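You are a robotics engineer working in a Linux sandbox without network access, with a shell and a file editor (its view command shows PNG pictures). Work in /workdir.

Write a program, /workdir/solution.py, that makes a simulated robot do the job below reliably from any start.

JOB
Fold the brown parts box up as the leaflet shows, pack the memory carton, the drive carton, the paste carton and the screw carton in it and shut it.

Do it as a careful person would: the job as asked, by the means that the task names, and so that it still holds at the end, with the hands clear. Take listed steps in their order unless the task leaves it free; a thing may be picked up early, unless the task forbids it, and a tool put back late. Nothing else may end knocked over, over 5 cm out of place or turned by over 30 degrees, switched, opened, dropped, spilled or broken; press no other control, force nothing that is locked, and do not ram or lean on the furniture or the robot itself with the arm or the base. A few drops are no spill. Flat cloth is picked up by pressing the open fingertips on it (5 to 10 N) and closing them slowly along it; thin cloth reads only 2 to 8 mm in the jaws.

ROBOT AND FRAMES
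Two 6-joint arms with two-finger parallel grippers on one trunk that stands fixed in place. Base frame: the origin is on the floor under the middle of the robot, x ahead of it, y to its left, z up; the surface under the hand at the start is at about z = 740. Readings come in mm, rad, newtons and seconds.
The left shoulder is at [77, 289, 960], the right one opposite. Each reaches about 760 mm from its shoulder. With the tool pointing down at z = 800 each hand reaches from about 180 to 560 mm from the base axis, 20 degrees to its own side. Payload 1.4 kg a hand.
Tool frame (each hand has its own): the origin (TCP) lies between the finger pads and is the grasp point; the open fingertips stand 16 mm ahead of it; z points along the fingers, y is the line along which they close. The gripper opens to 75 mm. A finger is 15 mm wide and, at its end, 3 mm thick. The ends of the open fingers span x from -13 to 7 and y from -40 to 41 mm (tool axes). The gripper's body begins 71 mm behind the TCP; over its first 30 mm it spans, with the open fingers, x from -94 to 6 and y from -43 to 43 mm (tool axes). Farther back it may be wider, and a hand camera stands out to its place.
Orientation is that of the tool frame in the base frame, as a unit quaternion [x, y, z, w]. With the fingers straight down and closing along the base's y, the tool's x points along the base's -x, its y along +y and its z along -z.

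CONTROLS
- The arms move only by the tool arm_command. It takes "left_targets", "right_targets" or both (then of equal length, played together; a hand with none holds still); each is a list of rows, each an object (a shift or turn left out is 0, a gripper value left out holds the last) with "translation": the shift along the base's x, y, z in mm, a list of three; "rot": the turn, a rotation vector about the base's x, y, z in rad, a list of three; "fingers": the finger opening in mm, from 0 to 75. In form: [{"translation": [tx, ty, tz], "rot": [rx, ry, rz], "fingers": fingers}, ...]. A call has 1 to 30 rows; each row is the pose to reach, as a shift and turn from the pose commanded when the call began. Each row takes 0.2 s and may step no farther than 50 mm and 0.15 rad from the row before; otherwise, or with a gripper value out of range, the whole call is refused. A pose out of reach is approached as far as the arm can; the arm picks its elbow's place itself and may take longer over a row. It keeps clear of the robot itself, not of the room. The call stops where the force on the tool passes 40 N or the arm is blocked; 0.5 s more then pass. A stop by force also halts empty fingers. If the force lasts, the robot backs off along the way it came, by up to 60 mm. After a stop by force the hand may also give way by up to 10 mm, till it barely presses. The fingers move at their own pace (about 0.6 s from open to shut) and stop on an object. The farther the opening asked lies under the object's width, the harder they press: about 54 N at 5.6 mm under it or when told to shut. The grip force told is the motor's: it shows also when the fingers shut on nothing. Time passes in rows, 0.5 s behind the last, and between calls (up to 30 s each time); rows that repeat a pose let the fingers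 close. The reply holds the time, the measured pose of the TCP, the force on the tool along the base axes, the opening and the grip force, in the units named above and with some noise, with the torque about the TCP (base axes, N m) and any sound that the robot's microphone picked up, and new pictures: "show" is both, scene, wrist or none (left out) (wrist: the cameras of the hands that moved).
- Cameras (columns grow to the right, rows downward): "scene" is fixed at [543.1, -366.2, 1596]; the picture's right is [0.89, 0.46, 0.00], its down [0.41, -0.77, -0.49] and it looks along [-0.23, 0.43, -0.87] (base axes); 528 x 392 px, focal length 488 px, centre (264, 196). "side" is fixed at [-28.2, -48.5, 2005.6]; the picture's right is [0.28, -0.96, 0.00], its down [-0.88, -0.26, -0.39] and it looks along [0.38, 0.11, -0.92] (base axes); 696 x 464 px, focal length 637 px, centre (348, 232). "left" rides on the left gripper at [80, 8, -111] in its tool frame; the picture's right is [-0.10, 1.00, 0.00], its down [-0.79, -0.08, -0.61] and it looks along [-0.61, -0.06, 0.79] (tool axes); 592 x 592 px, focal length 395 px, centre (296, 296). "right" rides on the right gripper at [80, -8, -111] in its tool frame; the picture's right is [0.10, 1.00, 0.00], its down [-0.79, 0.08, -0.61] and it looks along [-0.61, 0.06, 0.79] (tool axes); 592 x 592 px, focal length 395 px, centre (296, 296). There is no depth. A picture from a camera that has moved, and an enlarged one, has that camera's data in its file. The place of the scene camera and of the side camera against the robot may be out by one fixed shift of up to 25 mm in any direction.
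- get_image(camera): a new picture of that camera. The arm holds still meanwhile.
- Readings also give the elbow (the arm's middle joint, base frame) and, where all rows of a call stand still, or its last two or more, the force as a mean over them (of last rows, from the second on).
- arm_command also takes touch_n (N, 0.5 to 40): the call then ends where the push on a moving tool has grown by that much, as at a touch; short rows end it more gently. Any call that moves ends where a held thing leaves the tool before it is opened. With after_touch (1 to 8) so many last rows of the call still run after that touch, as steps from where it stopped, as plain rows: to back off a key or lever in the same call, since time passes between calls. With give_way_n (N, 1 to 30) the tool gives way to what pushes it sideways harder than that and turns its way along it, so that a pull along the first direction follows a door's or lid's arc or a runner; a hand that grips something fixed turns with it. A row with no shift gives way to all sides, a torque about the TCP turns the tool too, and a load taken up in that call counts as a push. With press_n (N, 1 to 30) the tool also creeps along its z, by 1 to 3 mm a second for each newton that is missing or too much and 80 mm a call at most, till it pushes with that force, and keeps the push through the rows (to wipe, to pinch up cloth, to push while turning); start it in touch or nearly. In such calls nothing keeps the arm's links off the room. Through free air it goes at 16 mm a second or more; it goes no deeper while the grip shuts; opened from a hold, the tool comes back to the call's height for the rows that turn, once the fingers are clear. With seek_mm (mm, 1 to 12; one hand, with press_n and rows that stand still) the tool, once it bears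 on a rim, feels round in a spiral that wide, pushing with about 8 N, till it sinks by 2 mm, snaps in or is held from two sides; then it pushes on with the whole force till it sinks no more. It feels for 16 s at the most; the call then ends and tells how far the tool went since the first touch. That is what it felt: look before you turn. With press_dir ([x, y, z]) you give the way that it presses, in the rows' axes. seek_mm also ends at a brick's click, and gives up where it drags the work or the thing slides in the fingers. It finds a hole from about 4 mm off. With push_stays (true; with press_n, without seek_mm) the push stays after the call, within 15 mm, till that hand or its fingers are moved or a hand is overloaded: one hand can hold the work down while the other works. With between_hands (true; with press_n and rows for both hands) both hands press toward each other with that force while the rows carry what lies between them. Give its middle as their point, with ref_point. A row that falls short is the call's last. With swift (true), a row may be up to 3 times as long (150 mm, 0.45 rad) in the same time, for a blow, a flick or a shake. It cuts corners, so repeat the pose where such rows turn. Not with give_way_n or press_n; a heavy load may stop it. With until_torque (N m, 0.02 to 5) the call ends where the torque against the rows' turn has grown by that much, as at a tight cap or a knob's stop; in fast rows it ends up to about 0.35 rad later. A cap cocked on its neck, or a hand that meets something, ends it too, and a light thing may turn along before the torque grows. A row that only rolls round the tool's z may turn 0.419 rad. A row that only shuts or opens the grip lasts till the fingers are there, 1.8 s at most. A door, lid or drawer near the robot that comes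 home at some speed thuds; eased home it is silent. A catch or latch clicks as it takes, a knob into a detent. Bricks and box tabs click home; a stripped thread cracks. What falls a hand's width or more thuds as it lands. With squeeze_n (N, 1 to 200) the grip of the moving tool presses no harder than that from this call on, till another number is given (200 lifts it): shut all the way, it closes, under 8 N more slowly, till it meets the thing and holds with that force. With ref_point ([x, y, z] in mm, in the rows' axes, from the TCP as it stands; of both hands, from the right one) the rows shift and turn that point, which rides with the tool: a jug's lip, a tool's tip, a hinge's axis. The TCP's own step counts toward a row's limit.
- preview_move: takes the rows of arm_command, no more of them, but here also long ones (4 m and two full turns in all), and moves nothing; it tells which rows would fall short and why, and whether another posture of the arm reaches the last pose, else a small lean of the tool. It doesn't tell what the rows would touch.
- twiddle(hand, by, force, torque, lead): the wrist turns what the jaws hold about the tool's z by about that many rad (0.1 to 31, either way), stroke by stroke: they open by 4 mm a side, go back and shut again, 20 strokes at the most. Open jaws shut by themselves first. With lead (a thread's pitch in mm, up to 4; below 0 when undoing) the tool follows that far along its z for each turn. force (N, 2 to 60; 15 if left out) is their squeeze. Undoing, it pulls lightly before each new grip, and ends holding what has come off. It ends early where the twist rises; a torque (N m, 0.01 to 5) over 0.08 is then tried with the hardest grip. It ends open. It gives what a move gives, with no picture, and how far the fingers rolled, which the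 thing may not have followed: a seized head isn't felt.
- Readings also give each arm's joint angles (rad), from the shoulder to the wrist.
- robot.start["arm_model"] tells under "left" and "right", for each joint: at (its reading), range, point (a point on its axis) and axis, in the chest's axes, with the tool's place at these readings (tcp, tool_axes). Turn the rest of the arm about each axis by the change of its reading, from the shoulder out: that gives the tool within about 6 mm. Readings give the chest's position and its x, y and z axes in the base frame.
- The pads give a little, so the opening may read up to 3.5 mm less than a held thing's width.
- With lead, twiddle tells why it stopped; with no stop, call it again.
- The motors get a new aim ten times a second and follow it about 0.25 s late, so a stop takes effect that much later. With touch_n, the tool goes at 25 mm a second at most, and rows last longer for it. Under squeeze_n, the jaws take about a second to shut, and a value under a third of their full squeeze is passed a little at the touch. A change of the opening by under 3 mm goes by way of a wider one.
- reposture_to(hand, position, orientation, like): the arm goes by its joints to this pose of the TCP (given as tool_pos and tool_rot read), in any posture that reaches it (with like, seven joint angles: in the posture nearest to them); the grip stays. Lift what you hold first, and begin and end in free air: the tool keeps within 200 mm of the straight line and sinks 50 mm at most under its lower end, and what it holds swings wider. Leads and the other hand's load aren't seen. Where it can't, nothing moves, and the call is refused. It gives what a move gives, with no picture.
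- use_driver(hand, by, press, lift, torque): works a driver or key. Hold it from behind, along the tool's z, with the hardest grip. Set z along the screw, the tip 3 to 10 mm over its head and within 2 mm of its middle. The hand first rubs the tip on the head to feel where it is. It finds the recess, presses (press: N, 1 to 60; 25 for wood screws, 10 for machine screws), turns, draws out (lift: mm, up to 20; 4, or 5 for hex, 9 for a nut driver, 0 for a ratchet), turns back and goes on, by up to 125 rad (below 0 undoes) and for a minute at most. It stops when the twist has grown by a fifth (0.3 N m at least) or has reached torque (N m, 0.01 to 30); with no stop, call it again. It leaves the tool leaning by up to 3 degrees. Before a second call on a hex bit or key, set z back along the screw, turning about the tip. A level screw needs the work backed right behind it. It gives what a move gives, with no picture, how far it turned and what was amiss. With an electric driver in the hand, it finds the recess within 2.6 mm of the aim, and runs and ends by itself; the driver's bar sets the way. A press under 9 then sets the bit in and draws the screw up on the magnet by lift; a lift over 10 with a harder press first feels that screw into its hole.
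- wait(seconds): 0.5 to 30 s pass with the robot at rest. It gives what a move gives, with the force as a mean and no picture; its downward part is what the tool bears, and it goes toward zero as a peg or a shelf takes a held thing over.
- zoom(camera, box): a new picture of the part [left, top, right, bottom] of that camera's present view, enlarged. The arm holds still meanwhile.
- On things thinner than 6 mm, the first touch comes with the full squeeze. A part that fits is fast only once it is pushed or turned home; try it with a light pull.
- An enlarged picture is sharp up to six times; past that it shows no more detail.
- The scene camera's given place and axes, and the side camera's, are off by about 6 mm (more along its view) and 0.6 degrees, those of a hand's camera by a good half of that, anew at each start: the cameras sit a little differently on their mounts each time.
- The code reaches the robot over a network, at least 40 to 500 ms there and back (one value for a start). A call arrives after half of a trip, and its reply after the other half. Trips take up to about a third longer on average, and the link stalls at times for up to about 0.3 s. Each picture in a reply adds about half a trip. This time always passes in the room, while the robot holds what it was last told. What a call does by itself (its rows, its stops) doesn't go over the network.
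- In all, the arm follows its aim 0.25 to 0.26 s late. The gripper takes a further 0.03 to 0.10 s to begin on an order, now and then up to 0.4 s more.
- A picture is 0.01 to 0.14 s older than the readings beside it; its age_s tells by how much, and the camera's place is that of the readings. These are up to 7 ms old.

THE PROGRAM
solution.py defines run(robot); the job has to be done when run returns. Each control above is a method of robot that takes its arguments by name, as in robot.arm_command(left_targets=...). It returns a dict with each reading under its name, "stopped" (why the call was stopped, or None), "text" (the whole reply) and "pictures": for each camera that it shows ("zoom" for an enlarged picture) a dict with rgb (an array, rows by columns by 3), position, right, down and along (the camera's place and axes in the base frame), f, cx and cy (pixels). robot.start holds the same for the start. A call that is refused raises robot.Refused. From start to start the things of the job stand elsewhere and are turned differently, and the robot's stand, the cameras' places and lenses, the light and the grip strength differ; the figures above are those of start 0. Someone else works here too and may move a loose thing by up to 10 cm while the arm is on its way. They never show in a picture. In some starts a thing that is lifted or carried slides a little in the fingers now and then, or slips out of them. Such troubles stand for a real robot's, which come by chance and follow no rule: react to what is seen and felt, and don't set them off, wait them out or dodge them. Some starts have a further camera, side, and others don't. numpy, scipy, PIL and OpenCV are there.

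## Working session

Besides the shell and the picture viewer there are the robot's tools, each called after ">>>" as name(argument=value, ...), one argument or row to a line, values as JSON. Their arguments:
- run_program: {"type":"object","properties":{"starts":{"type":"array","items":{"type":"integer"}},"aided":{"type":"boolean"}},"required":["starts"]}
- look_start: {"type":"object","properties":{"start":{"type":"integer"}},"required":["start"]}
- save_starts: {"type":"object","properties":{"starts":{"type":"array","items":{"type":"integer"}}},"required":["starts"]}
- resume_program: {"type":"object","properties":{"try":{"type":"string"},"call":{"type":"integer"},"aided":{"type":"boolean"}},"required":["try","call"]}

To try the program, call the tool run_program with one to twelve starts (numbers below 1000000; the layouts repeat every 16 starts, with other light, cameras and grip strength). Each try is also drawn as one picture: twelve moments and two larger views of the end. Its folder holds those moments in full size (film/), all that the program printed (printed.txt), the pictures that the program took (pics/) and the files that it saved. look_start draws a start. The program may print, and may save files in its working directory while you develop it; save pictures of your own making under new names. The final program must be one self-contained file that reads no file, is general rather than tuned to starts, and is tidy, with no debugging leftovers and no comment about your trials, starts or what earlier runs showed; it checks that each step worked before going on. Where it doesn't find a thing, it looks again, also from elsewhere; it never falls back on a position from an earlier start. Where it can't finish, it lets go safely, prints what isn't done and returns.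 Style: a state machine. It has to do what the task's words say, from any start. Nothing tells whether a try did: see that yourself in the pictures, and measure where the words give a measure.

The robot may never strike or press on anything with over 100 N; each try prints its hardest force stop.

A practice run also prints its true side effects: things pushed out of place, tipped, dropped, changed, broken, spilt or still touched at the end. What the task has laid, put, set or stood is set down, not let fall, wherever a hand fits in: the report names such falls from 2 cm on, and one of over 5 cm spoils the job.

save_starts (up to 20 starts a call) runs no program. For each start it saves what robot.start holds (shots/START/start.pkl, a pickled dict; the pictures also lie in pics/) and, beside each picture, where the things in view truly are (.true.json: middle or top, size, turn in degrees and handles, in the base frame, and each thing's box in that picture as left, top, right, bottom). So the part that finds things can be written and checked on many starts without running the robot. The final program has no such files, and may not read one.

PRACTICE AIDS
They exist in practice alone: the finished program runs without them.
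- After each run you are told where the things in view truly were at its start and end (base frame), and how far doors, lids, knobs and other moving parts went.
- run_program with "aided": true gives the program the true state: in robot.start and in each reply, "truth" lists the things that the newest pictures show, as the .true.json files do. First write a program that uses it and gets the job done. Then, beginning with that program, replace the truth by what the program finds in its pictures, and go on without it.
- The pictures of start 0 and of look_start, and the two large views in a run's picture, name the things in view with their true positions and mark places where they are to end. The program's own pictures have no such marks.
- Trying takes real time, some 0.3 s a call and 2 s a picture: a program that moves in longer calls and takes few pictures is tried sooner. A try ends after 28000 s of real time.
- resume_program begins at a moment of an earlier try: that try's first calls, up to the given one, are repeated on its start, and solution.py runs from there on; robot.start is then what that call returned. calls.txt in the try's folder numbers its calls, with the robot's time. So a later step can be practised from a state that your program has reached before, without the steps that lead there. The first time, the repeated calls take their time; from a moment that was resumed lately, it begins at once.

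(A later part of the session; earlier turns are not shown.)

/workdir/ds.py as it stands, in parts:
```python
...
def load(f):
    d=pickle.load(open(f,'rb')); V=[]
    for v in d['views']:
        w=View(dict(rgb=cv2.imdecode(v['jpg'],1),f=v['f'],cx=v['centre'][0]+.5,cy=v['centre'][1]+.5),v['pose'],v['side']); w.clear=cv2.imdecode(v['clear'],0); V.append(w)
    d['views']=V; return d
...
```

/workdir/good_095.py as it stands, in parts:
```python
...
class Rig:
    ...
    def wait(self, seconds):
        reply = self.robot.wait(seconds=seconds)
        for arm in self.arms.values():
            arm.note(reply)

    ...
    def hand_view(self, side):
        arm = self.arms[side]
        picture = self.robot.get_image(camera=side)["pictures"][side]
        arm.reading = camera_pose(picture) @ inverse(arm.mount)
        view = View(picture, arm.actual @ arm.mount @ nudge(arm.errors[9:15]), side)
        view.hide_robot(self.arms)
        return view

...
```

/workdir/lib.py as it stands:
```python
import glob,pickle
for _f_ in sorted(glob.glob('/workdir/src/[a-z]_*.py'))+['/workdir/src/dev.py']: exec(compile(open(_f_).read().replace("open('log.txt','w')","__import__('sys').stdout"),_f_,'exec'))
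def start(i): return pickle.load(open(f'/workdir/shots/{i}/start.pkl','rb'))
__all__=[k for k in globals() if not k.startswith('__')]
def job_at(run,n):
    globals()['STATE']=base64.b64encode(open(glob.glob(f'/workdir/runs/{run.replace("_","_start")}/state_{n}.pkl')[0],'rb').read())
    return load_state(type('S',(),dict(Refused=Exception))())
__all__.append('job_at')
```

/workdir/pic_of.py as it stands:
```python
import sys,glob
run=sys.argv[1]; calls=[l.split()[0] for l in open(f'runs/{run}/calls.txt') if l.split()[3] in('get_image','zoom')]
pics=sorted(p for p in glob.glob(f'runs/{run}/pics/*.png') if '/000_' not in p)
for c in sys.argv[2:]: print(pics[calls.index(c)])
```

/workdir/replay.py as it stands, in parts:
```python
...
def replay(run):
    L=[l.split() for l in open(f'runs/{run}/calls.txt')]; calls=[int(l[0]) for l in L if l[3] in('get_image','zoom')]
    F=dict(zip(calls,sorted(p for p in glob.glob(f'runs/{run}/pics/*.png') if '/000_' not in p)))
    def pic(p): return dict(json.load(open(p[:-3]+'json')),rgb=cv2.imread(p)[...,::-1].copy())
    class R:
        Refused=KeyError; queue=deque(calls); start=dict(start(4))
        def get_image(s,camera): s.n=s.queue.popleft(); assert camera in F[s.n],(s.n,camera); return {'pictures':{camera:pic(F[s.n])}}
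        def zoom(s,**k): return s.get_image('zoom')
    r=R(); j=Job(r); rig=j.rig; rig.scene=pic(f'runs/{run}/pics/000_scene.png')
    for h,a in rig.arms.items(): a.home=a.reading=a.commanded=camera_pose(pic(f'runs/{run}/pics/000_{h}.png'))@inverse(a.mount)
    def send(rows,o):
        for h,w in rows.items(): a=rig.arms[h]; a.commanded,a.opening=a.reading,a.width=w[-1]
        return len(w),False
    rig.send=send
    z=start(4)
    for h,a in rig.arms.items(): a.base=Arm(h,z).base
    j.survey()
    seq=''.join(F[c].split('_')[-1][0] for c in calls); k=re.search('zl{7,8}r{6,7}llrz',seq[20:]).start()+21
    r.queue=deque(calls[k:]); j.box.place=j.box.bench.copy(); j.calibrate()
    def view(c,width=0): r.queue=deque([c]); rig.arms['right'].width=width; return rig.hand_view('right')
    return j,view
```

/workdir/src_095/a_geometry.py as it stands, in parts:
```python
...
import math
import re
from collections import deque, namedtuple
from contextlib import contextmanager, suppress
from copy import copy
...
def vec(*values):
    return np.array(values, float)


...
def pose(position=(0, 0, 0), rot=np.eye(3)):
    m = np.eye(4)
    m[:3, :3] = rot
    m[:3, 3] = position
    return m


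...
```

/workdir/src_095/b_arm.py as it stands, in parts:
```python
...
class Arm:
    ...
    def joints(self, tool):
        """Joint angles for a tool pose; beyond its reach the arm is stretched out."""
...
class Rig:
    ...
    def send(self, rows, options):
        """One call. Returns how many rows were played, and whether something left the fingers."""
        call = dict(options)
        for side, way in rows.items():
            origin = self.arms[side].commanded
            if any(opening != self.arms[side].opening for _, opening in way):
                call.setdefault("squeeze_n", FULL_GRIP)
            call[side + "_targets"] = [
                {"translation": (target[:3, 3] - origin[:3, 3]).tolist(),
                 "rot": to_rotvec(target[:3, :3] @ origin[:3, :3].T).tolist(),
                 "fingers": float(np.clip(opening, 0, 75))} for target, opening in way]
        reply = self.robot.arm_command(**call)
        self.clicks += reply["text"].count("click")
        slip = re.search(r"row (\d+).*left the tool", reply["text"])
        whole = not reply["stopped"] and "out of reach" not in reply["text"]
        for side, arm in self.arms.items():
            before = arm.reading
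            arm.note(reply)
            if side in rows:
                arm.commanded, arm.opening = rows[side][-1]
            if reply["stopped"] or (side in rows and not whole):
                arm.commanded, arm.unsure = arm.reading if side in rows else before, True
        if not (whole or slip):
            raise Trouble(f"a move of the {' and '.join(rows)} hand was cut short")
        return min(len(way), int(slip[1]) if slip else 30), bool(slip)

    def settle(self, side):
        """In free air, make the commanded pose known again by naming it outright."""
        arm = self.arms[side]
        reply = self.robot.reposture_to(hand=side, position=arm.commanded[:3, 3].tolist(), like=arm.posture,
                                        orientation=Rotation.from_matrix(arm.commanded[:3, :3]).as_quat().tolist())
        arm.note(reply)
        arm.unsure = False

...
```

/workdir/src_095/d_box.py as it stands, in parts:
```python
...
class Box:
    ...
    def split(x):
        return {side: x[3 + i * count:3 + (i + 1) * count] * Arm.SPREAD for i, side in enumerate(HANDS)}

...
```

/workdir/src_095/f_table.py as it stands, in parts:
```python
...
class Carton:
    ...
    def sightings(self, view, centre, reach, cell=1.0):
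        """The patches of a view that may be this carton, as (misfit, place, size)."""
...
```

View /workdir/pics/m.png

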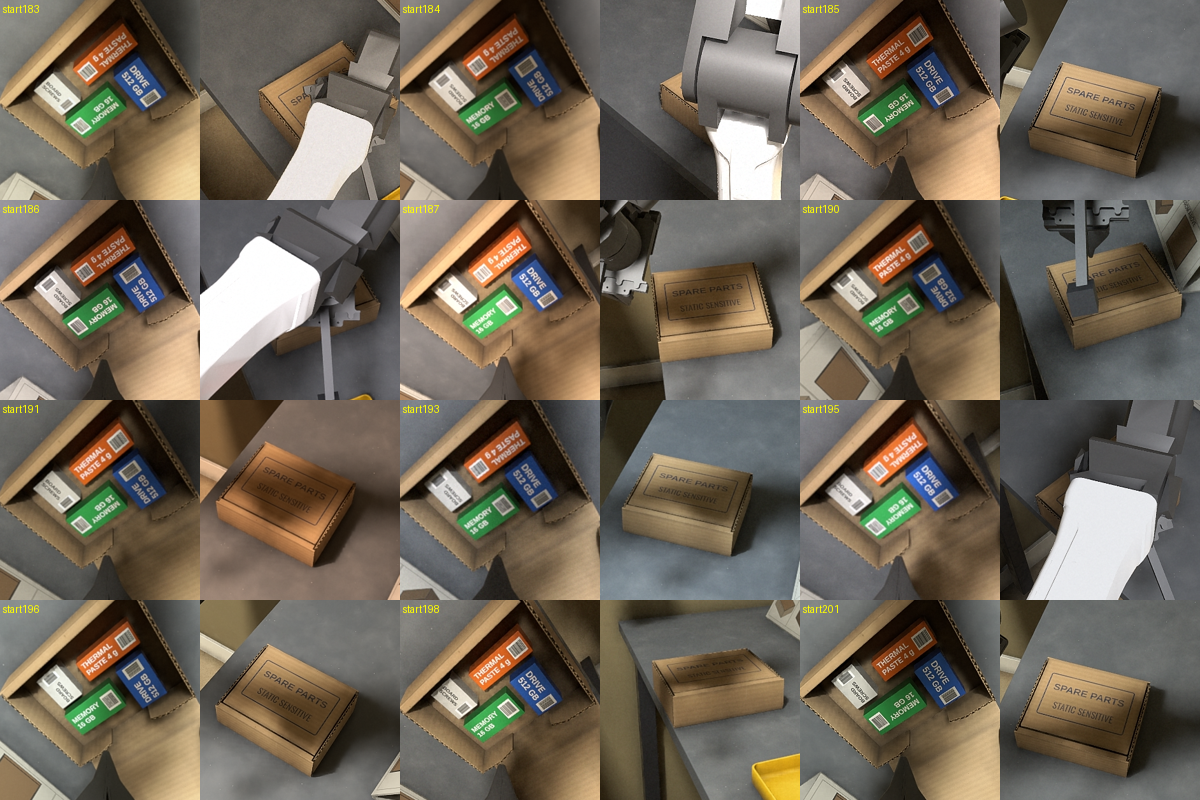

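```bash
cd /workdir && python3 mont.py 5 1250 $(python3 pic_of.py 095_start201 500 507 514 521 528) 2>&1; cat mont.py; python3 - <<'P'
from replay import *
j,view=replay('095_start201'); c=j.cartons[0]; print(c.place,j.table.edge,j.rig.arms['right'].errors)
for n in (500,507,514,521,528):
    v=view(n,56); S=sorted(c.sightings(v,vec(330,-80,0),130),key=lambda s:s[0]); print(n,v.pose[:3,3],[(round(float(m),2),p.round(),z) for m,p,z in S[:4]])
P
```

```text
import sys
from PIL import Image, ImageDraw
def mont(files,out,cols=2,w=None):
    ims=[Image.open(f).convert('RGB') for f in files]
    if w: ims=[i.resize((w,int(i.height*w/i.width))) for i in ims]
    W=max(i.width for i in ims);H=max(i.height for i in ims)
    rows=(len(ims)+cols-1)//cols
    M=Image.new('RGB',(W*cols,H*rows))
    for k,i in enumerate(ims):
        ImageDraw.Draw(i).text((3,3),files[k].split('/')[-1],fill=(255,255,0))
        M.paste(i,(k%cols*W,k//cols*H))
    M.save(out)
if __name__=='__main__':
    mont(sys.argv[3:],'pics/m.png',int(sys.argv[1]),int(sys.argv[2]) or None)
[306.9  19.3 117. ] 248.0 [ 0.6  0.1  0.8  4.1  0.8  2.8 17.  10.  -1.1 -1.   0.1  1.  -0.3  0.   0.1  0.1  0.5  0.2]
500 [ 442.8 -123.1  960.4] []
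507 [ 437.1 -128.1  941.2] []
514 [ 442.7 -126.6  962.3] []
521 [ 438.8 -128.5  939.6] []
528 [ 439.5 -126.9  961.4] []
```

```bash
cd /workdir && python3 mont.py 3 400 $(python3 pic_of.py 095_start201 500 507 528) 2>&1; python3 - <<'P'
from replay import *
j,view=replay('095_start201'); c=j.cartons[0]
for n in (500,507,514,521,528):
    v=view(n,56); S=sorted(c.sightings(v,vec(530,-80,0),130),key=lambda s:s[0]); print(n,v.pose[:3,3],[(round(float(m),2),p.round(),z) for m,p,z in S[:4]])
P
```

```text
500 [ 442.8 -123.1  960.4] [(0.35, array([552., -51.,  30.]), array([76., 38., 18.])), (0.47, array([552., -51.,  30.]), array([76., 38., 18.])), (0.47, array([552., -51.,  30.]), array([76., 38., 18.])), (0.53, array([552., -51.,  30.]), array([76., 38., 18.]))]
507 [ 437.1 -128.1  941.2] [(1.27, array([533., -62.,  30.]), array([76., 38., 18.])), (4.61, array([503., -83.,  30.]), array([38., 18., 76.])), (4.81, array([523., -69.,  28.]), array([76., 18., 38.]))]
514 [ 442.7 -126.6  962.3] [(0.44, array([553., -51.,  30.]), array([76., 38., 18.])), (0.49, array([553., -51.,  30.]), array([76., 38., 18.])), (0.53, array([553., -51.,  30.]), array([76., 38., 18.])), (0.55, array([553., -51.,  30.]), array([76., 38., 18.]))]
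521 [ 438.8 -128.5  939.6] [(1.21, array([533., -63.,  30.]), array([76., 38., 18.])), (4.59, array([503., -84.,  30.]), array([38., 18., 76.])), (4.82, array([523., -70.,  32.]), array([76., 18., 38.]))]
528 [ 439.5 -126.9  961.4] [(0.34, array([543., -57.,  30.]), array([76., 38., 18.])), (0.35, array([543., -57.,  30.]), array([76., 38., 18.])), (0.36, array([544., -57.,  30.]), array([76., 38., 18.])), (0.38, array([544., -57.,  30.]), array([76., 38., 18.]))]
```

View /workdir/pics/m.png

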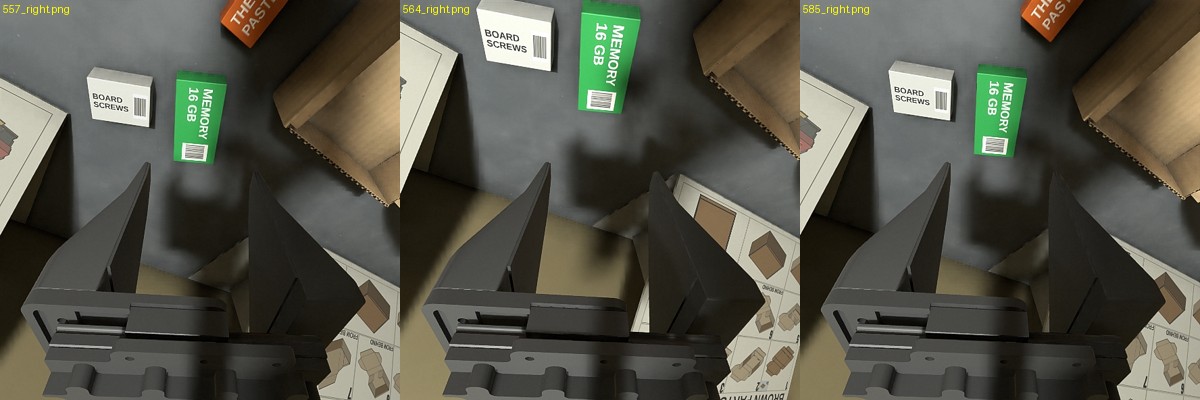

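```bash
cd /workdir && sed -n 497,540p runs/095_start201/calls.txt | tr '\n' ';' | sed 's/ s / /g; s/arm_command/a/g; s/get_image/g/g'; echo; python3 - <<'P'
from replay import *
import subprocess
j,view=replay('095_start201'); a=j.rig.arms['right']
np.set_printoptions(precision=2)
L=[l.split() for l in open('runs/095_start201/calls.txt')]
for n in [int(l[0]) for l in L if l[3]=='get_image' and 484<int(l[0])<545]:
    p=subprocess.check_output(['python3','pic_of.py','095_start201',str(n)]).decode().strip()
    if 'right' not in p: continue
    v=view(n,56); J=json.load(open(p[:-3]+'json')); o=[]
    for c in (j.cartons[0],j.cartons[3]):
        S=sorted(c.sightings(v,vec(530,-80,0),130),key=lambda s:s[0]); o+=[(round(float(m),1),p.round()) for m,p,z in S[:1] if m<2]
    print(n,J.get('age_s'),np.degrees(a.joints(a.reading)),*o)
print(J.keys())
P
```

```text
497 994.0 g;498 994.4 zoom;499 998.4 a;500 998.6 g;501 1000.1 a;502 1003.0 a;503 1003.2 g;504 1003.5 g;505 1003.9 zoom;506 1007.7 a;507 1007.9 g;508 1009.4 a;509 1012.3 a;510 1012.5 g;511 1012.9 g;512 1013.2 zoom;513 1017.1 a;514 1017.2 g;515 1018.7 a;516 1021.6 a;517 1021.8 g;518 1022.1 g;519 1022.4 zoom;520 1026.4 a;521 1026.6 g;522 1028.0 a;523 1030.9 a;524 1031.1 g;525 1031.4 g;526 1031.7 zoom;527 1035.6 a;528 1035.8 g;529 1037.4 a;530 1038.7 a;531 1040.8 a;532 1042.0 a;533 1042.9 a;534 1044.8 a;535 1049.3 a;536 1051.1 a;537 1052.2 a;538 1054.2 a;539 1056.7 a;540 1057.0 g;
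486 0.037 [-12.76   7.57  93.28  71.31  89.51  -1.17]
488 0.024 [-37.17  23.63  72.78  75.54  89.49  -2.85] (0.4, array([ 550., -120.,  116.]))
490 0.044 [-27.46  45.81  40.51  73.64  89.25  -2.36] (0.4, array([537., -59.,  30.])) (0.4, array([ 555., -120.,  117.]))
492 0.018 [-9.   38.91 52.08 71.71 89.33 -1.6 ] (0.4, array([533., -62.,  30.])) (0.7, array([ 550., -123.,  116.]))
494 0.019 [-47.88  32.04  61.22  75.23  89.34  -3.4 ] (0.4, array([536., -58.,  30.]))
497 0.015 [-30.38 -11.51 111.7   48.31 108.45  30.91] (1.6, array([531., -61.,  28.]))
500 0.015 [-27.37  60.04  37.68  66.63  89.88   0.72] (0.3, array([552., -51.,  30.])) (0.2, array([ 570., -114.,  116.]))
504 0.046 [-30.25 -11.4  111.95  47.92 108.15  30.6 ] (0.5, array([531., -58.,  30.]))
507 0.034 [-27.04  47.21  62.15  44.58  90.67   0.95] (1.3, array([533., -62.,  30.]))
511 0.016 [-30.69 -11.39 111.27  48.66 107.87  30.26] (0.5, array([531., -58.,  30.]))
514 0.048 [-27.06  59.    39.14  66.01  90.14   1.3 ] (0.4, array([553., -51.,  30.])) (0.2, array([ 571., -115.,  116.]))
518 0.039 [-30.2  -11.26 111.39  48.74 108.41  30.94] (0.5, array([531., -59.,  30.]))
521 0.018 [-26.86  47.83  61.44  44.85  90.91   1.  ] (1.2, array([533., -63.,  30.]))
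525 0.025 [-30.13 -11.03 111.51  48.61 108.19  30.92] (0.5, array([531., -59.,  30.]))
528 0.034 [-27.12  57.82  41.63  64.88  90.2    1.  ] (0.3, array([543., -57.,  30.])) (0.4, array([ 560., -119.,  117.]))
540 0.018 [-47.46  42.74  44.89  76.53  88.79  -3.83]
543 0.031 [-30.16 -11.23 111.46  48.38 108.14  30.84]
dict_keys(['position', 'right', 'down', 'along', 'f', 'cx', 'cy', 'age_s'])
```

```bash
cd /workdir && cat > solution.py <<'P'
def run(robot):
    for k in range(4):
        robot.get_image(camera="right")
    for k in range(3):
        r = robot.wait(seconds=0.5 + k)
        print(r["clock"], r["right_joint angles"], r["right_tool_pos"])
        robot.get_image(camera="right")
P
```

```text
(no output)
```

>>> resume_program(
  try="095_start201",
  call=499,
)

```text
start 201: the program ran to its end; ended at 1007 s after 10 calls; force stops 0; side effects: none; picture: runs/096_start201/film.png
truly, at the start (base frame, mm): brown parts box middle [435.0, 215.0, 741.0], turned 8.0 degrees; memory carton middle [308.0, 13.0, 749.0], turned 118.0 degrees; brown parts box inside top [434.0, 217.0, 743.0], turned 8.0 degrees; drive carton middle [399.0, -25.0, 749.0], turned -86.0 degrees; paste carton middle [490.0, -35.0, 750.0], turned -128.0 degrees; screw carton middle [554.0, -127.0, 750.0], turned 116.0 degrees; brown parts box left side middle [325.0, 200.0, 741.0], turned to 0.0 degrees (shut 90.0, open 0.0); brown parts box left back ear middle [312.0, 295.0, 741.0], turned to 0.0 degrees (shut 90.0, open 0.0); brown parts box back wall middle [422.0, 311.0, 741.0], turned to -0.0 degrees (shut 90.0, open 0.0); brown parts box left front ear middle [338.0, 104.0, 741.0], turned to -0.0 degrees (shut 90.0, open 0.0); brown parts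 box left lid wing middle [309.0, 390.0, 741.0], turned to 0.0 degrees (shut 90.0, open 0.0); brown parts box front wall middle [448.0, 120.0, 741.0], turned to -0.0 degrees (shut 90.0, open 0.0); yellow tray middle [355.0, -180.0, 752.0], turned -90.0 degrees; brown parts box lid middle [409.0, 401.0, 741.0], turned to -0.0 degrees (shut 90.0, open 0.0); brown parts box wall top middle [451.0, 92.0, 741.0], turned to -0.0 degrees (shut 90.0, open 0.0); thumb screw middle [333.0, -290.0, 789.0], turned -90.0 degrees
truly, at the end (base frame, mm): brown parts box middle [396.0, 45.0, 741.0], turned 0.0 degrees; memory carton middle [536.0, -66.0, 749.0], turned 30.0 degrees; brown parts box inside top [396.0, 47.0, 743.0], turned 0.0 degrees; drive carton middle [517.0, -264.0, 749.0], turned -90.0 degrees; paste carton middle [430.0, -85.0, 750.0], turned 180.0 degrees; screw carton middle [554.0, -127.0, 750.0], turned 116.0 degrees; brown parts box right front ear middle [453.0, -24.0, 767.0], turned to 89.6 degrees (shut 90.0, open 0.0); brown parts box wall top middle [395.0, -23.0, 791.0], turned to 81.9 degrees (shut 90.0, open 0.0); brown parts box right side middle [483.0, 44.0, 766.0], turned to 88.9 degrees (shut 90.0, open 0.0); brown parts box front wall middle [395.0, -27.0, 766.0], turned to 89.5 degrees (shut 90.0, open 0.0); brown parts box inner wall middle [395.0, -20.0, 767.0], turned to 97.2 degrees (shut 90.0, open 0.0); brown parts box lid flap middle [397.0, 258.0, 874.0], turned to 56.4 degrees (shut 90.0, open 0.0); cracked fan middle [465.0, -185.0, 747.0], turned -82.0 degrees; brown parts box left lid wing middle [317.0, 199.0, 829.0], turned to 97.8 degrees (shut 90.0, open 0.0); brown parts box left front ear middle [338.0, -23.0, 767.0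], turned to 89.6 degrees (shut 90.0, open 0.0); brown parts box right back ear middle [456.0, 113.0, 766.0], turned to 90.2 degrees (shut 90.0, open 0.0)
truly, parts that move: brown parts box left side turns from 90 (shut) to 0 (open) degrees: 0 at the start, 0 to 147 on the way, 88.9 at the end; brown parts box left back ear turns from 90 (shut) to 0 (open) degrees: 0 at the start, -25.6 to 156.3 on the way, 89.4 at the end; brown parts box back wall turns from 90 (shut) to 0 (open) degrees: -0 at the start, -0.2 to 90.3 on the way, 38.1 at the end; brown parts box left front ear turns from 90 (shut) to 0 (open) degrees: -0 at the start, -28.9 to 153.5 on the way, 89.6 at the end; brown parts box left lid wing turns from 90 (shut) to 0 (open) degrees: 0 at the start, 0 to 165.6 on the way, 97.8 at the end; brown parts box front wall turns from 90 (shut) to 0 (open) degrees: -0 at the start, -0.2 to 90.4 on the way, 89.5 at the end; brown parts box lid turns from 90 (shut) to 0 (open) degrees: -0 at the start, -0.2 to 0.1 on the way, -0.1 at the end; brown parts box wall top turns from 90 (shut) to 0 (open) degrees: -0 at the start, -0.1 to 97.9 on the way, 81.9 at the end
1000.8 [0.478, 1.042, 0.0, 0.663, 1.157, 1.574, -0.01] [524.3, -60.2, 876.1]
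1003.3 [0.478, 1.044, 0.0, 0.663, 1.157, 1.574, -0.01] [524.3, -60.2, 876.1]
1006.8 [0.478, 1.044, 0.0, 0.663, 1.157, 1.574, -0.01] [524.4, -60.2, 876.1]
```

```bash
cd /workdir && cp good_095.py solution.py && python3 - <<'P'
from replay import *
j,view=replay('095_start201'); a=j.rig.arms['right']
np.set_printoptions(precision=2)
for p in sorted(glob.glob('runs/096_start201/pics/*right.png')):
    q=dict(json.load(open(p[:-3]+'json')),rgb=cv2.imread(p)[...,::-1].copy()); j.rig.robot.get_image=lambda camera:{'pictures':{camera:q}}; a.width=56
    v=j.rig.hand_view('right'); o=[]
    for c in (j.cartons[0],j.cartons[3]):
        S=sorted(c.sightings(v,vec(530,-80,0),130),key=lambda s:s[0]); o+=[(round(float(m),1),p.round(1)) for m,p,z in S[:1] if m<2]
    print(p[-14:],q.get('age_s'),np.degrees(a.joints(a.reading)),*o)
P
```

```text
/558_right.png 0.015 [-27.38  60.07  37.64  66.64  89.88   0.71] (0.4, array([551.6, -51. ,  30. ])) (0.3, array([ 569.4, -114.4,  115.5]))
/559_right.png 0.036 [-27.38  60.07  37.65  66.63  89.88   0.71] (0.4, array([539.6, -57.6,  30. ])) (0.5, array([ 557.5, -118.8,  117. ]))
/560_right.png 0.017 [-27.36  60.16  37.19  66.71  89.88   0.72] (0.5, array([538.4, -58.4,  30. ])) (0.5, array([ 556.1, -119.2,  117. ]))
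/561_right.png 0.029 [-27.36  60.16  37.19  66.71  89.88   0.72] (0.4, array([538.3, -58.5,  30. ])) (0.5, array([ 556. , -119.3,  115.5]))
/563_right.png 0.025 [-27.37  60.22  37.08  66.75  89.88   0.71] (0.5, array([538.4, -58.4,  30. ])) (0.5, array([ 555.8, -119. ,  117. ]))
/565_right.png 0.016 [-27.37  60.21  37.1   66.73  89.88   0.71] (0.5, array([538.3, -58.4,  30. ])) (0.5, array([ 556.2, -119.2,  115.5]))
/567_right.png 0.021 [-27.36  60.25  37.03  66.76  89.88   0.71] (0.5, array([538.5, -58.4,  30. ])) (0.5, array([ 556.3, -119.2,  117. ]))
```

```bash
cd /workdir && python3 - <<'P'
p='src/b_arm.py'; s=open(p).read()
s=s.replace("""        arm = self.arms[side]
        picture = self.robot.get_image""","""        arm = self.arms[side]
        time.sleep(0.4)  # a hand comes to rest a little later than its readings do
        picture = self.robot.get_image""")
open(p,'w').write(s)
p='src/a_geometry.py'; s=open(p).read(); s=s.replace("import re\n","import re\nimport time\n"); open(p,'w').write(s)
P
cat src/[a-z]_*.py > solution.py; python3 unused.py solution.py; diff good_095.py solution.py; cp solution.py cand_097.py
```

```text
unused ['_', '__init__']
undefined ['mishap']
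10a11
> import time
398a400
>         time.sleep(0.4)  # a hand comes to rest a little later than its readings do
```

>>> run_program(
  starts=[217,208,210,211,213,214,215,218,220,221,222,223],
)

```text
start 217: the program ran to its end; ended at 1216 s after 640 calls; force stops 0; side effects: none; picture: runs/097_start217/film.png
truly, at the start (base frame, mm): brown parts box middle [435.0, 215.0, 741.0], turned 8.0 degrees; memory carton middle [308.0, 13.0, 749.0], turned 118.0 degrees; brown parts box inside top [434.0, 217.0, 743.0], turned 8.0 degrees; drive carton middle [399.0, -25.0, 749.0], turned -86.0 degrees; paste carton middle [490.0, -35.0, 750.0], turned -128.0 degrees; screw carton middle [554.0, -127.0, 750.0], turned 116.0 degrees; thumb screw middle [333.0, -450.0, 789.0], turned -90.0 degrees; thumb screw middle [417.0, -450.0, 789.0], turned -90.0 degrees; black fan middle [375.0, -406.0, 775.0], turned -90.0 degrees; red shroud middle [375.0, -370.0, 787.0], turned -90.0 degrees; graphics card middle [371.0, -367.0, 766.0], turned -90.0 degrees; black fan middle [375.0, -334.0, 775.0], turned -90.0 degrees; thumb screw middle [333.0, -290.0, 789.0], turned -90.0 degrees; thumb screw middle [417.0, -290.0, 789.0], turned -90.0 degrees; brown parts box left side middle [325.0, 200.0, 741.0], turned to 0.0 degrees (shut 90.0, open 0.0); brown parts box left front ear middle [338.0, 104.0, 741.0], turned to -0.0 degrees (shut 90.0, open 0.0)
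truly, at the end (base frame, mm): brown parts box middle [397.0, 63.0, 741.0], turned 0.0 degrees; memory carton middle [422.0, 90.0, 752.0], turned 0.0 degrees; brown parts box inside top [397.0, 64.0, 743.0], turned 0.0 degrees; drive carton middle [356.0, 93.0, 752.0], turned -90.0 degrees; paste carton middle [370.0, 38.0, 753.0], turned -180.0 degrees; screw carton middle [441.0, 38.0, 753.0], turned -91.0 degrees; brown parts box wall top middle [397.0, -6.0, 791.0], turned to 80.0 degrees (shut 90.0, open 0.0); brown parts box left front ear middle [339.0, -6.0, 766.0], turned to 89.6 degrees (shut 90.0, open 0.0); yellow tray middle [355.0, -180.0, 752.0], turned -90.0 degrees; brown parts box front wall middle [397.0, -9.0, 766.0], turned to 89.5 degrees (shut 90.0, open 0.0); brown parts box inner wall middle [397.0, -2.0, 768.0], turned to 99.0 degrees (shut 90.0, open 0.0); brown parts box lid flap middle [397.0, 2.0, 768.0], turned to 86.2 degrees (shut 90.0, open 0.0); thumb screw middle [333.0, -290.0, 789.0], turned -90.0 degrees; brown parts box lid middle [397.0, 70.0, 789.0], turned to 93.5 degrees (shut 90.0, open 0.0); thumb screw middle [417.0, -290.0, 789.0], turned -90.0 degrees; brown parts box left lid wing middle [316.0, 67.0, 771.0], turned to 95.5 degrees (shut 90.0, open 0.0)
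truly, parts that move: brown parts box left side turns from 90 (shut) to 0 (open) degrees: 0 at the start, 0 to 146.8 on the way, 89.4 at the end; brown parts box left front ear turns from 90 (shut) to 0 (open) degrees: -0 at the start, -28 to 154.6 on the way, 89.6 at the end; brown parts box left back ear turns from 90 (shut) to 0 (open) degrees: 0 at the start, -26.2 to 158 on the way, 89.7 at the end; brown parts box front wall turns from 90 (shut) to 0 (open) degrees: -0 at the start, -0.3 to 90.5 on the way, 89.5 at the end; brown parts box left lid wing turns from 90 (shut) to 0 (open) degrees: 0 at the start, 0 to 163.2 on the way, 95.5 at the end; brown parts box back wall turns from 90 (shut) to 0 (open) degrees: -0 at the start, -0.9 to 90.5 on the way, 87.5 at the end; brown parts box lid turns from 90 (shut) to 0 (open) degrees: -0 at the start, -0.3 to 93.5 on the way, 93.5 at the end; brown parts box wall top turns from 90 (shut) to 0 (open) degrees: -0 at the start, -0.1 to 97.9 on the way, 80 at the end
While trying to pack the memory carton: the fingers missed the memory carton
The box is folded, packed and shut.

start 208: the program ran to its end; ended at 1318 s after 535 calls; force stops 0; side effects: none; picture: runs/097_start208/film.png
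truly, at the start (base frame, mm): brown parts box middle [424.0, 154.0, 741.0], turned 2.0 degrees; memory carton middle [430.0, -137.0, 749.0], turned -165.0 degrees; brown parts box inside top [424.0, 155.0, 743.0], turned 2.0 degrees; drive carton middle [450.0, -212.0, 749.0], turned 9.0 degrees; paste carton middle [544.0, -87.0, 750.0], turned -18.0 degrees; screw carton middle [625.0, -134.0, 750.0], turned -144.0 degrees; brown parts box left side middle [313.0, 150.0, 741.0], turned to 0.0 degrees (shut 90.0, open 0.0); brown parts box left front ear middle [316.0, 53.0, 742.0], turned to 0.0 degrees (shut 90.0, open 0.0); brown parts box left back ear middle [310.0, 246.0, 741.0], turned to 0.0 degrees (shut 90.0, open 0.0); brown parts box front wall middle [427.0, 57.0, 742.0], turned to 0.0 degrees (shut 90.0, open 0.0); brown parts box wall top middle [427.0, 29.0, 742.0], turned to 0.0 degrees (shut 90.0, open 0.0); yellow tray middle [355.0, -330.0, 752.0], turned -90.0 degrees; brown parts box back wall middle [421.0, 250.0, 742.0], turned to 0.0 degrees (shut 90.0, open 0.0); brown parts box inner wall middle [428.0, 2.0, 742.0], turned to 0.0 degrees (shut 90.0, open 0.0); brown parts box left lid wing middle [317.0, 341.0, 742.0], turned to 0.0 degrees (shut 90.0, open 0.0); brown parts box right side middle [535.0, 157.0, 741.0], turned to 0.0 degrees (shut 90.0, open 0.0)
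truly, at the end (base frame, mm): brown parts box middle [395.0, 58.0, 741.0], turned 0.0 degrees; memory carton middle [422.0, 84.0, 752.0], turned -179.0 degrees; brown parts box inside top [395.0, 60.0, 743.0], turned 0.0 degrees; drive carton middle [355.0, 86.0, 752.0], turned 90.0 degrees; paste carton middle [366.0, 31.0, 753.0], turned 0.0 degrees; screw carton middle [438.0, 30.0, 753.0], turned -91.0 degrees; brown parts box wall top middle [395.0, -10.0, 791.0], turned to 80.4 degrees (shut 90.0, open 0.0); brown parts box left front ear middle [338.0, -10.0, 766.0], turned to 89.6 degrees (shut 90.0, open 0.0); brown parts box front wall middle [395.0, -13.0, 766.0], turned to 89.5 degrees (shut 90.0, open 0.0); brown parts box lid flap middle [395.0, -2.0, 770.0], turned to 87.1 degrees (shut 90.0, open 0.0); brown parts box inner wall middle [395.0, -6.0, 767.0], turned to 98.7 degrees (shut 90.0, open 0.0); brown parts box lid middle [395.0, 65.0, 790.0], turned to 92.6 degrees (shut 90.0, open 0.0); brown parts box left lid wing middle [315.0, 62.0, 772.0], turned to 96.4 degrees (shut 90.0, open 0.0); brown parts box right front ear middle [453.0, -10.0, 766.0], turned to 89.6 degrees (shut 90.0, open 0.0); brown parts box left side middle [308.0, 58.0, 766.0], turned to 89.2 degrees (shut 90.0, open 0.0); brown parts box left back ear middle [336.0, 127.0, 766.0], turned to 89.6 degrees (shut 90.0, open 0.0)
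truly, parts that move: brown parts box left side turns from 90 (shut) to 0 (open) degrees: 0 at the start, 0 to 147 on the way, 89.2 at the end; brown parts box left front ear turns from 90 (shut) to 0 (open) degrees: 0 at the start, -29.1 to 151.6 on the way, 89.6 at the end; brown parts box left back ear turns from 90 (shut) to 0 (open) degrees: 0 at the start, -26.4 to 157 on the way, 89.6 at the end; brown parts box front wall turns from 90 (shut) to 0 (open) degrees: 0 at the start, -0.3 to 90.5 on the way, 89.5 at the end; brown parts box wall top turns from 90 (shut) to 0 (open) degrees: 0 at the start, 0 to 98.1 on the way, 80.4 at the end; brown parts box back wall turns from 90 (shut) to 0 (open) degrees: 0 at the start, -0.4 to 90.5 on the way, 87.5 at the end; brown parts box inner wall turns from 90 (shut) to 0 (open) degrees: 0 at the start, 0 to 109 on the way, 98.7 at the end; brown parts box left lid wing turns from 90 (shut) to 0 (open) degrees: 0 at the start, 0 to 163.8 on the way, 96.4 at the end
The box is folded, packed and shut.

start 210: the program ran to its end; ended at 1125 s after 582 calls; force stops 0; side effects: none; picture: runs/097_start210/film.png
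truly, at the start (base frame, mm): brown parts box middle [378.0, 143.0, 741.0], turned 19.0 degrees; memory carton middle [578.0, -169.0, 749.0], turned 20.0 degrees; brown parts box inside top [377.0, 144.0, 743.0], turned 19.0 degrees; drive carton middle [388.0, -111.0, 749.0], turned 96.0 degrees; paste carton middle [465.0, -85.0, 750.0], turned -100.0 degrees; screw carton middle [533.0, -63.0, 750.0], turned 158.0 degrees; yellow tray middle [355.0, -280.0, 752.0], turned -90.0 degrees; cracked fan middle [465.0, -285.0, 747.0], turned -82.0 degrees; brown parts box left side middle [273.0, 106.0, 741.0], turned to -0.0 degrees (shut 90.0, open 0.0); thumb screw middle [417.0, -390.0, 789.0], turned -90.0 degrees; brown parts box left back ear middle [241.0, 197.0, 741.0], turned to 0.0 degrees (shut 90.0, open 0.0); brown parts box back wall middle [346.0, 234.0, 741.0], turned to -0.0 degrees (shut 90.0, open 0.0); brown parts box left front ear middle [305.0, 14.0, 741.0], turned to -0.0 degrees (shut 90.0, open 0.0); brown parts box inner wall middle [428.0, 0.0, 741.0], turned to -0.0 degrees (shut 90.0, open 0.0); brown parts box front wall middle [409.0, 52.0, 741.0], turned to -0.0 degrees (shut 90.0, open 0.0); brown parts box wall top middle [419.0, 26.0, 741.0], turned to -0.0 degrees (shut 90.0, open 0.0)
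truly, at the end (base frame, mm): brown parts box middle [395.0, 51.0, 741.0], turned 0.0 degrees; memory carton middle [423.0, 78.0, 752.0], turned 1.0 degrees; brown parts box inside top [395.0, 53.0, 743.0], turned 0.0 degrees; drive carton middle [355.0, 82.0, 752.0], turned 90.0 degrees; paste carton middle [369.0, 24.0, 753.0], turned -178.0 degrees; screw carton middle [440.0, 21.0, 753.0], turned -90.0 degrees; brown parts box wall top middle [395.0, -18.0, 791.0], turned to 80.0 degrees (shut 90.0, open 0.0); brown parts box left front ear middle [337.0, -17.0, 766.0], turned to 89.6 degrees (shut 90.0, open 0.0); brown parts box front wall middle [395.0, -21.0, 766.0], turned to 89.5 degrees (shut 90.0, open 0.0); brown parts box lid flap middle [395.0, -9.0, 771.0], turned to 87.2 degrees (shut 90.0, open 0.0); brown parts box inner wall middle [395.0, -14.0, 768.0], turned to 99.0 degrees (shut 90.0, open 0.0); brown parts box lid middle [395.0, 58.0, 791.0], turned to 92.4 degrees (shut 90.0, open 0.0); brown parts box left lid wing middle [315.0, 55.0, 772.0], turned to 95.1 degrees (shut 90.0, open 0.0); brown parts box left side middle [308.0, 51.0, 766.0], turned to 89.2 degrees (shut 90.0, open 0.0); brown parts box right front ear middle [453.0, -17.0, 766.0], turned to 89.6 degrees (shut 90.0, open 0.0); brown parts box left back ear middle [336.0, 119.0, 766.0], turned to 89.6 degrees (shut 90.0, open 0.0)
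truly, parts that move: brown parts box left side turns from 90 (shut) to 0 (open) degrees: -0 at the start, -0 to 147.3 on the way, 89.2 at the end; brown parts box left back ear turns from 90 (shut) to 0 (open) degrees: 0 at the start, -25.8 to 157 on the way, 89.6 at the end; brown parts box back wall turns from 90 (shut) to 0 (open) degrees: -0 at the start, -0.8 to 90.5 on the way, 87.5 at the end; brown parts box left front ear turns from 90 (shut) to 0 (open) degrees: -0 at the start, -30.4 to 151.7 on the way, 89.6 at the end; brown parts box inner wall turns from 90 (shut) to 0 (open) degrees: -0 at the start, -0 to 110.2 on the way, 99 at the end; brown parts box front wall turns from 90 (shut) to 0 (open) degrees: -0 at the start, -0.3 to 90.5 on the way, 89.5 at the end; brown parts box wall top turns from 90 (shut) to 0 (open) degrees: -0 at the start, -0.1 to 97.8 on the way, 80 at the end; brown parts box left lid wing turns from 90 (shut) to 0 (open) degrees: 0 at the start, 0 to 162.5 on the way, 95.1 at the end
The box is folded, packed and shut.

start 211: the program ran to its end; ended at 1089 s after 544 calls; force stops 0; side effects: none; picture: runs/097_start211/film.png
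truly, at the start (base frame, mm): brown parts box middle [459.0, 149.0, 741.0], turned -1.0 degrees; memory carton middle [562.0, -151.0, 749.0], turned 95.0 degrees; brown parts box inside top [459.0, 151.0, 743.0], turned -1.0 degrees; drive carton middle [674.0, -203.0, 749.0], turned 27.0 degrees; paste carton middle [597.0, -272.0, 750.0], turned 3.0 degrees; screw carton middle [416.0, -141.0, 750.0], turned 48.0 degrees; brown parts box left front ear middle [346.0, 53.0, 741.0], turned to -0.0 degrees (shut 90.0, open 0.0); brown parts box left side middle [347.0, 151.0, 741.0], turned to -0.0 degrees (shut 90.0, open 0.0); brown parts box front wall middle [457.0, 53.0, 741.0], turned to -0.0 degrees (shut 90.0, open 0.0); brown parts box left back ear middle [349.0, 247.0, 741.0], turned to 0.0 degrees (shut 90.0, open 0.0); brown parts box wall top middle [457.0, 25.0, 741.0], turned to -0.0 degrees (shut 90.0, open 0.0); yellow tray middle [455.0, -330.0, 752.0], turned -90.0 degrees; brown parts box inner wall middle [457.0, -2.0, 741.0], turned to 0.0 degrees (shut 90.0, open 0.0); brown parts box back wall middle [460.0, 246.0, 741.0], turned to -0.0 degrees (shut 90.0, open 0.0); thumb screw middle [433.0, -440.0, 789.0], turned -90.0 degrees; brown parts box left lid wing middle [361.0, 341.0, 741.0], turned to 0.0 degrees (shut 90.0, open 0.0)
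truly, at the end (base frame, mm): brown parts box middle [435.0, 52.0, 741.0], turned -1.0 degrees; memory carton middle [465.0, 78.0, 752.0], turned -1.0 degrees; brown parts box inside top [435.0, 54.0, 743.0], turned -1.0 degrees; drive carton middle [395.0, 84.0, 752.0], turned 89.0 degrees; paste carton middle [407.0, 27.0, 753.0], turned -1.0 degrees; screw carton middle [478.0, 25.0, 753.0], turned 89.0 degrees; brown parts box wall top middle [434.0, -16.0, 791.0], turned to 80.2 degrees (shut 90.0, open 0.0); brown parts box left front ear middle [376.0, -15.0, 766.0], turned to 89.6 degrees (shut 90.0, open 0.0); brown parts box front wall middle [434.0, -20.0, 766.0], turned to 89.5 degrees (shut 90.0, open 0.0); brown parts box lid flap middle [434.0, -8.0, 771.0], turned to 87.4 degrees (shut 90.0, open 0.0); brown parts box inner wall middle [434.0, -13.0, 768.0], turned to 98.8 degrees (shut 90.0, open 0.0); brown parts box left lid wing middle [354.0, 57.0, 773.0], turned to 95.7 degrees (shut 90.0, open 0.0); brown parts box left side middle [348.0, 53.0, 766.0], turned to 89.2 degrees (shut 90.0, open 0.0); brown parts box lid middle [435.0, 59.0, 791.0], turned to 92.2 degrees (shut 90.0, open 0.0); brown parts box left back ear middle [376.0, 121.0, 766.0], turned to 89.6 degrees (shut 90.0, open 0.0); brown parts box right front ear middle [491.0, -17.0, 766.0], turned to 89.6 degrees (shut 90.0, open 0.0)
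truly, parts that move: brown parts box left front ear turns from 90 (shut) to 0 (open) degrees: -0 at the start, -29.8 to 150.5 on the way, 89.6 at the end; brown parts box left side turns from 90 (shut) to 0 (open) degrees: -0 at the start, -0 to 147.2 on the way, 89.2 at the end; brown parts box front wall turns from 90 (shut) to 0 (open) degrees: -0 at the start, -0.2 to 90.5 on the way, 89.5 at the end; brown parts box left back ear turns from 90 (shut) to 0 (open) degrees: 0 at the start, -27.2 to 157.3 on the way, 89.6 at the end; brown parts box wall top turns from 90 (shut) to 0 (open) degrees: -0 at the start, -0 to 98 on the way, 80.2 at the end; brown parts box inner wall turns from 90 (shut) to 0 (open) degrees: 0 at the start, 0 to 110.4 on the way, 98.8 at the end; brown parts box back wall turns from 90 (shut) to 0 (open) degrees: -0 at the start, -0.1 to 90.5 on the way, 87.4 at the end; brown parts box left lid wing turns from 90 (shut) to 0 (open) degrees: 0 at the start, 0 to 163.4 on the way, 95.7 at the end
The box is folded, packed and shut.

start 213: the program ran to its end; ended at 1224 s after 632 calls; force stops 0; side effects: none; picture: runs/097_start213/film.png
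truly, at the start (base frame, mm): brown parts box middle [476.0, 196.0, 741.0], turned 5.0 degrees; memory carton middle [658.0, -131.0, 749.0], turned -38.0 degrees; brown parts box inside top [475.0, 198.0, 743.0], turned 5.0 degrees; drive carton middle [455.0, -109.0, 749.0], turned 174.0 degrees; paste carton middle [392.0, -31.0, 750.0], turned 144.0 degrees; screw carton middle [551.0, -116.0, 750.0], turned 126.0 degrees; brown parts box left side middle [365.0, 186.0, 741.0], turned to 0.0 degrees (shut 90.0, open 0.0); yellow tray middle [405.0, -230.0, 752.0], turned -90.0 degrees; brown parts box left front ear middle [374.0, 89.0, 741.0], turned to -0.0 degrees (shut 90.0, open 0.0); thumb screw middle [383.0, -340.0, 789.0], turned -90.0 degrees; brown parts box left back ear middle [356.0, 281.0, 741.0], turned to 0.0 degrees (shut 90.0, open 0.0); brown parts box front wall middle [485.0, 100.0, 741.0], turned to -0.0 degrees (shut 90.0, open 0.0); thumb screw middle [467.0, -340.0, 789.0], turned -90.0 degrees; brown parts box wall top middle [487.0, 72.0, 741.0], turned to -0.0 degrees (shut 90.0, open 0.0); cracked fan middle [515.0, -235.0, 747.0], turned -82.0 degrees; brown parts box back wall middle [467.0, 292.0, 741.0], turned to -0.0 degrees (shut 90.0, open 0.0)
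truly, at the end (base frame, mm): brown parts box middle [436.0, 51.0, 741.0], turned 0.0 degrees; memory carton middle [459.0, 77.0, 752.0], turned 0.0 degrees; brown parts box inside top [436.0, 53.0, 743.0], turned 0.0 degrees; drive carton middle [392.0, 78.0, 752.0], turned -91.0 degrees; paste carton middle [403.0, 23.0, 753.0], turned 179.0 degrees; screw carton middle [477.0, 21.0, 753.0], turned 89.0 degrees; brown parts box wall top middle [435.0, -18.0, 791.0], turned to 80.6 degrees (shut 90.0, open 0.0); brown parts box left front ear middle [378.0, -17.0, 766.0], turned to 89.6 degrees (shut 90.0, open 0.0); brown parts box front wall middle [435.0, -21.0, 766.0], turned to 89.5 degrees (shut 90.0, open 0.0); brown parts box inner wall middle [435.0, -14.0, 767.0], turned to 98.5 degrees (shut 90.0, open 0.0); brown parts box lid flap middle [435.0, -9.0, 769.0], turned to 86.6 degrees (shut 90.0, open 0.0); brown parts box left lid wing middle [356.0, 56.0, 771.0], turned to 97.3 degrees (shut 90.0, open 0.0); yellow tray middle [405.0, -230.0, 752.0], turned -90.0 degrees; brown parts box left side middle [349.0, 52.0, 766.0], turned to 89.3 degrees (shut 90.0, open 0.0); brown parts box lid middle [436.0, 58.0, 790.0], turned to 93.1 degrees (shut 90.0, open 0.0); brown parts box left back ear middle [377.0, 120.0, 766.0], turned to 89.6 degrees (shut 90.0, open 0.0)
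truly, parts that move: brown parts box left side turns from 90 (shut) to 0 (open) degrees: 0 at the start, 0 to 147 on the way, 89.3 at the end; brown parts box left front ear turns from 90 (shut) to 0 (open) degrees: -0 at the start, -29.2 to 152.7 on the way, 89.6 at the end; brown parts box left back ear turns from 90 (shut) to 0 (open) degrees: 0 at the start, -26.3 to 155.5 on the way, 89.6 at the end; brown parts box front wall turns from 90 (shut) to 0 (open) degrees: -0 at the start, -0.3 to 90.4 on the way, 89.5 at the end; brown parts box wall top turns from 90 (shut) to 0 (open) degrees: -0 at the start, -0 to 97.8 on the way, 80.6 at the end; brown parts box back wall turns from 90 (shut) to 0 (open) degrees: -0 at the start, -0.9 to 90.5 on the way, 87.5 at the end; brown parts box inner wall turns from 90 (shut) to 0 (open) degrees: -0 at the start, -0 to 102.1 on the way, 98.5 at the end; brown parts box left lid wing turns from 90 (shut) to 0 (open) degrees: 0 at the start, 0 to 166.1 on the way, 97.3 at the end
While trying to clear room for folding: the fingers missed the paste carton
The box is folded, packed and shut.

start 214: the program ran to its end; ended at 1276 s after 679 calls; force stops 0; side effects: none; picture: runs/097_start214/film.png
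truly, at the start (base frame, mm): brown parts box middle [504.0, 215.0, 741.0], turned -1.0 degrees; memory carton middle [578.0, -2.0, 749.0], turned -85.0 degrees; brown parts box inside top [504.0, 217.0, 743.0], turned -1.0 degrees; drive carton middle [429.0, -104.0, 749.0], turned 42.0 degrees; paste carton middle [681.0, -44.0, 750.0], turned 170.0 degrees; screw carton middle [702.0, -162.0, 750.0], turned 10.0 degrees; brown parts box left side middle [393.0, 217.0, 741.0], turned to 0.0 degrees (shut 90.0, open 0.0); brown parts box left back ear middle [395.0, 313.0, 741.0], turned to 0.0 degrees (shut 90.0, open 0.0); brown parts box left front ear middle [391.0, 120.0, 741.0], turned to -0.0 degrees (shut 90.0, open 0.0); thumb screw middle [433.0, -500.0, 789.0], turned -90.0 degrees; thumb screw middle [433.0, -340.0, 789.0], turned -90.0 degrees; brown parts box front wall middle [502.0, 119.0, 741.0], turned to -0.0 degrees (shut 90.0, open 0.0); brown parts box back wall middle [506.0, 312.0, 741.0], turned to -0.0 degrees (shut 90.0, open 0.0); brown parts box left lid wing middle [407.0, 407.0, 741.0], turned to 0.0 degrees (shut 90.0, open 0.0); brown parts box wall top middle [502.0, 91.0, 741.0], turned to -0.0 degrees (shut 90.0, open 0.0); red shroud middle [475.0, -420.0, 787.0], turned -90.0 degrees
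truly, at the end (base frame, mm): brown parts box middle [436.0, 52.0, 741.0], turned 1.0 degrees; memory carton middle [467.0, 76.0, 752.0], turned -179.0 degrees; brown parts box inside top [436.0, 54.0, 743.0], turned 1.0 degrees; drive carton middle [399.0, 78.0, 752.0], turned 91.0 degrees; paste carton middle [411.0, 23.0, 753.0], turned -179.0 degrees; screw carton middle [482.0, 20.0, 753.0], turned 91.0 degrees; brown parts box left front ear middle [379.0, -17.0, 766.0], turned to 89.6 degrees (shut 90.0, open 0.0); brown parts box wall top middle [437.0, -16.0, 791.0], turned to 79.8 degrees (shut 90.0, open 0.0); brown parts box lid flap middle [437.0, -8.0, 772.0], turned to 87.6 degrees (shut 90.0, open 0.0); brown parts box front wall middle [437.0, -19.0, 766.0], turned to 89.5 degrees (shut 90.0, open 0.0); brown parts box inner wall middle [437.0, -12.0, 768.0], turned to 99.2 degrees (shut 90.0, open 0.0); brown parts box left lid wing middle [356.0, 55.0, 773.0], turned to 98.1 degrees (shut 90.0, open 0.0); brown parts box left side middle [349.0, 51.0, 766.0], turned to 89.2 degrees (shut 90.0, open 0.0); brown parts box lid middle [436.0, 60.0, 791.0], turned to 92.0 degrees (shut 90.0, open 0.0); brown parts box left back ear middle [376.0, 120.0, 766.0], turned to 89.5 degrees (shut 90.0, open 0.0); yellow tray middle [455.0, -230.0, 752.0], turned -90.0 degrees
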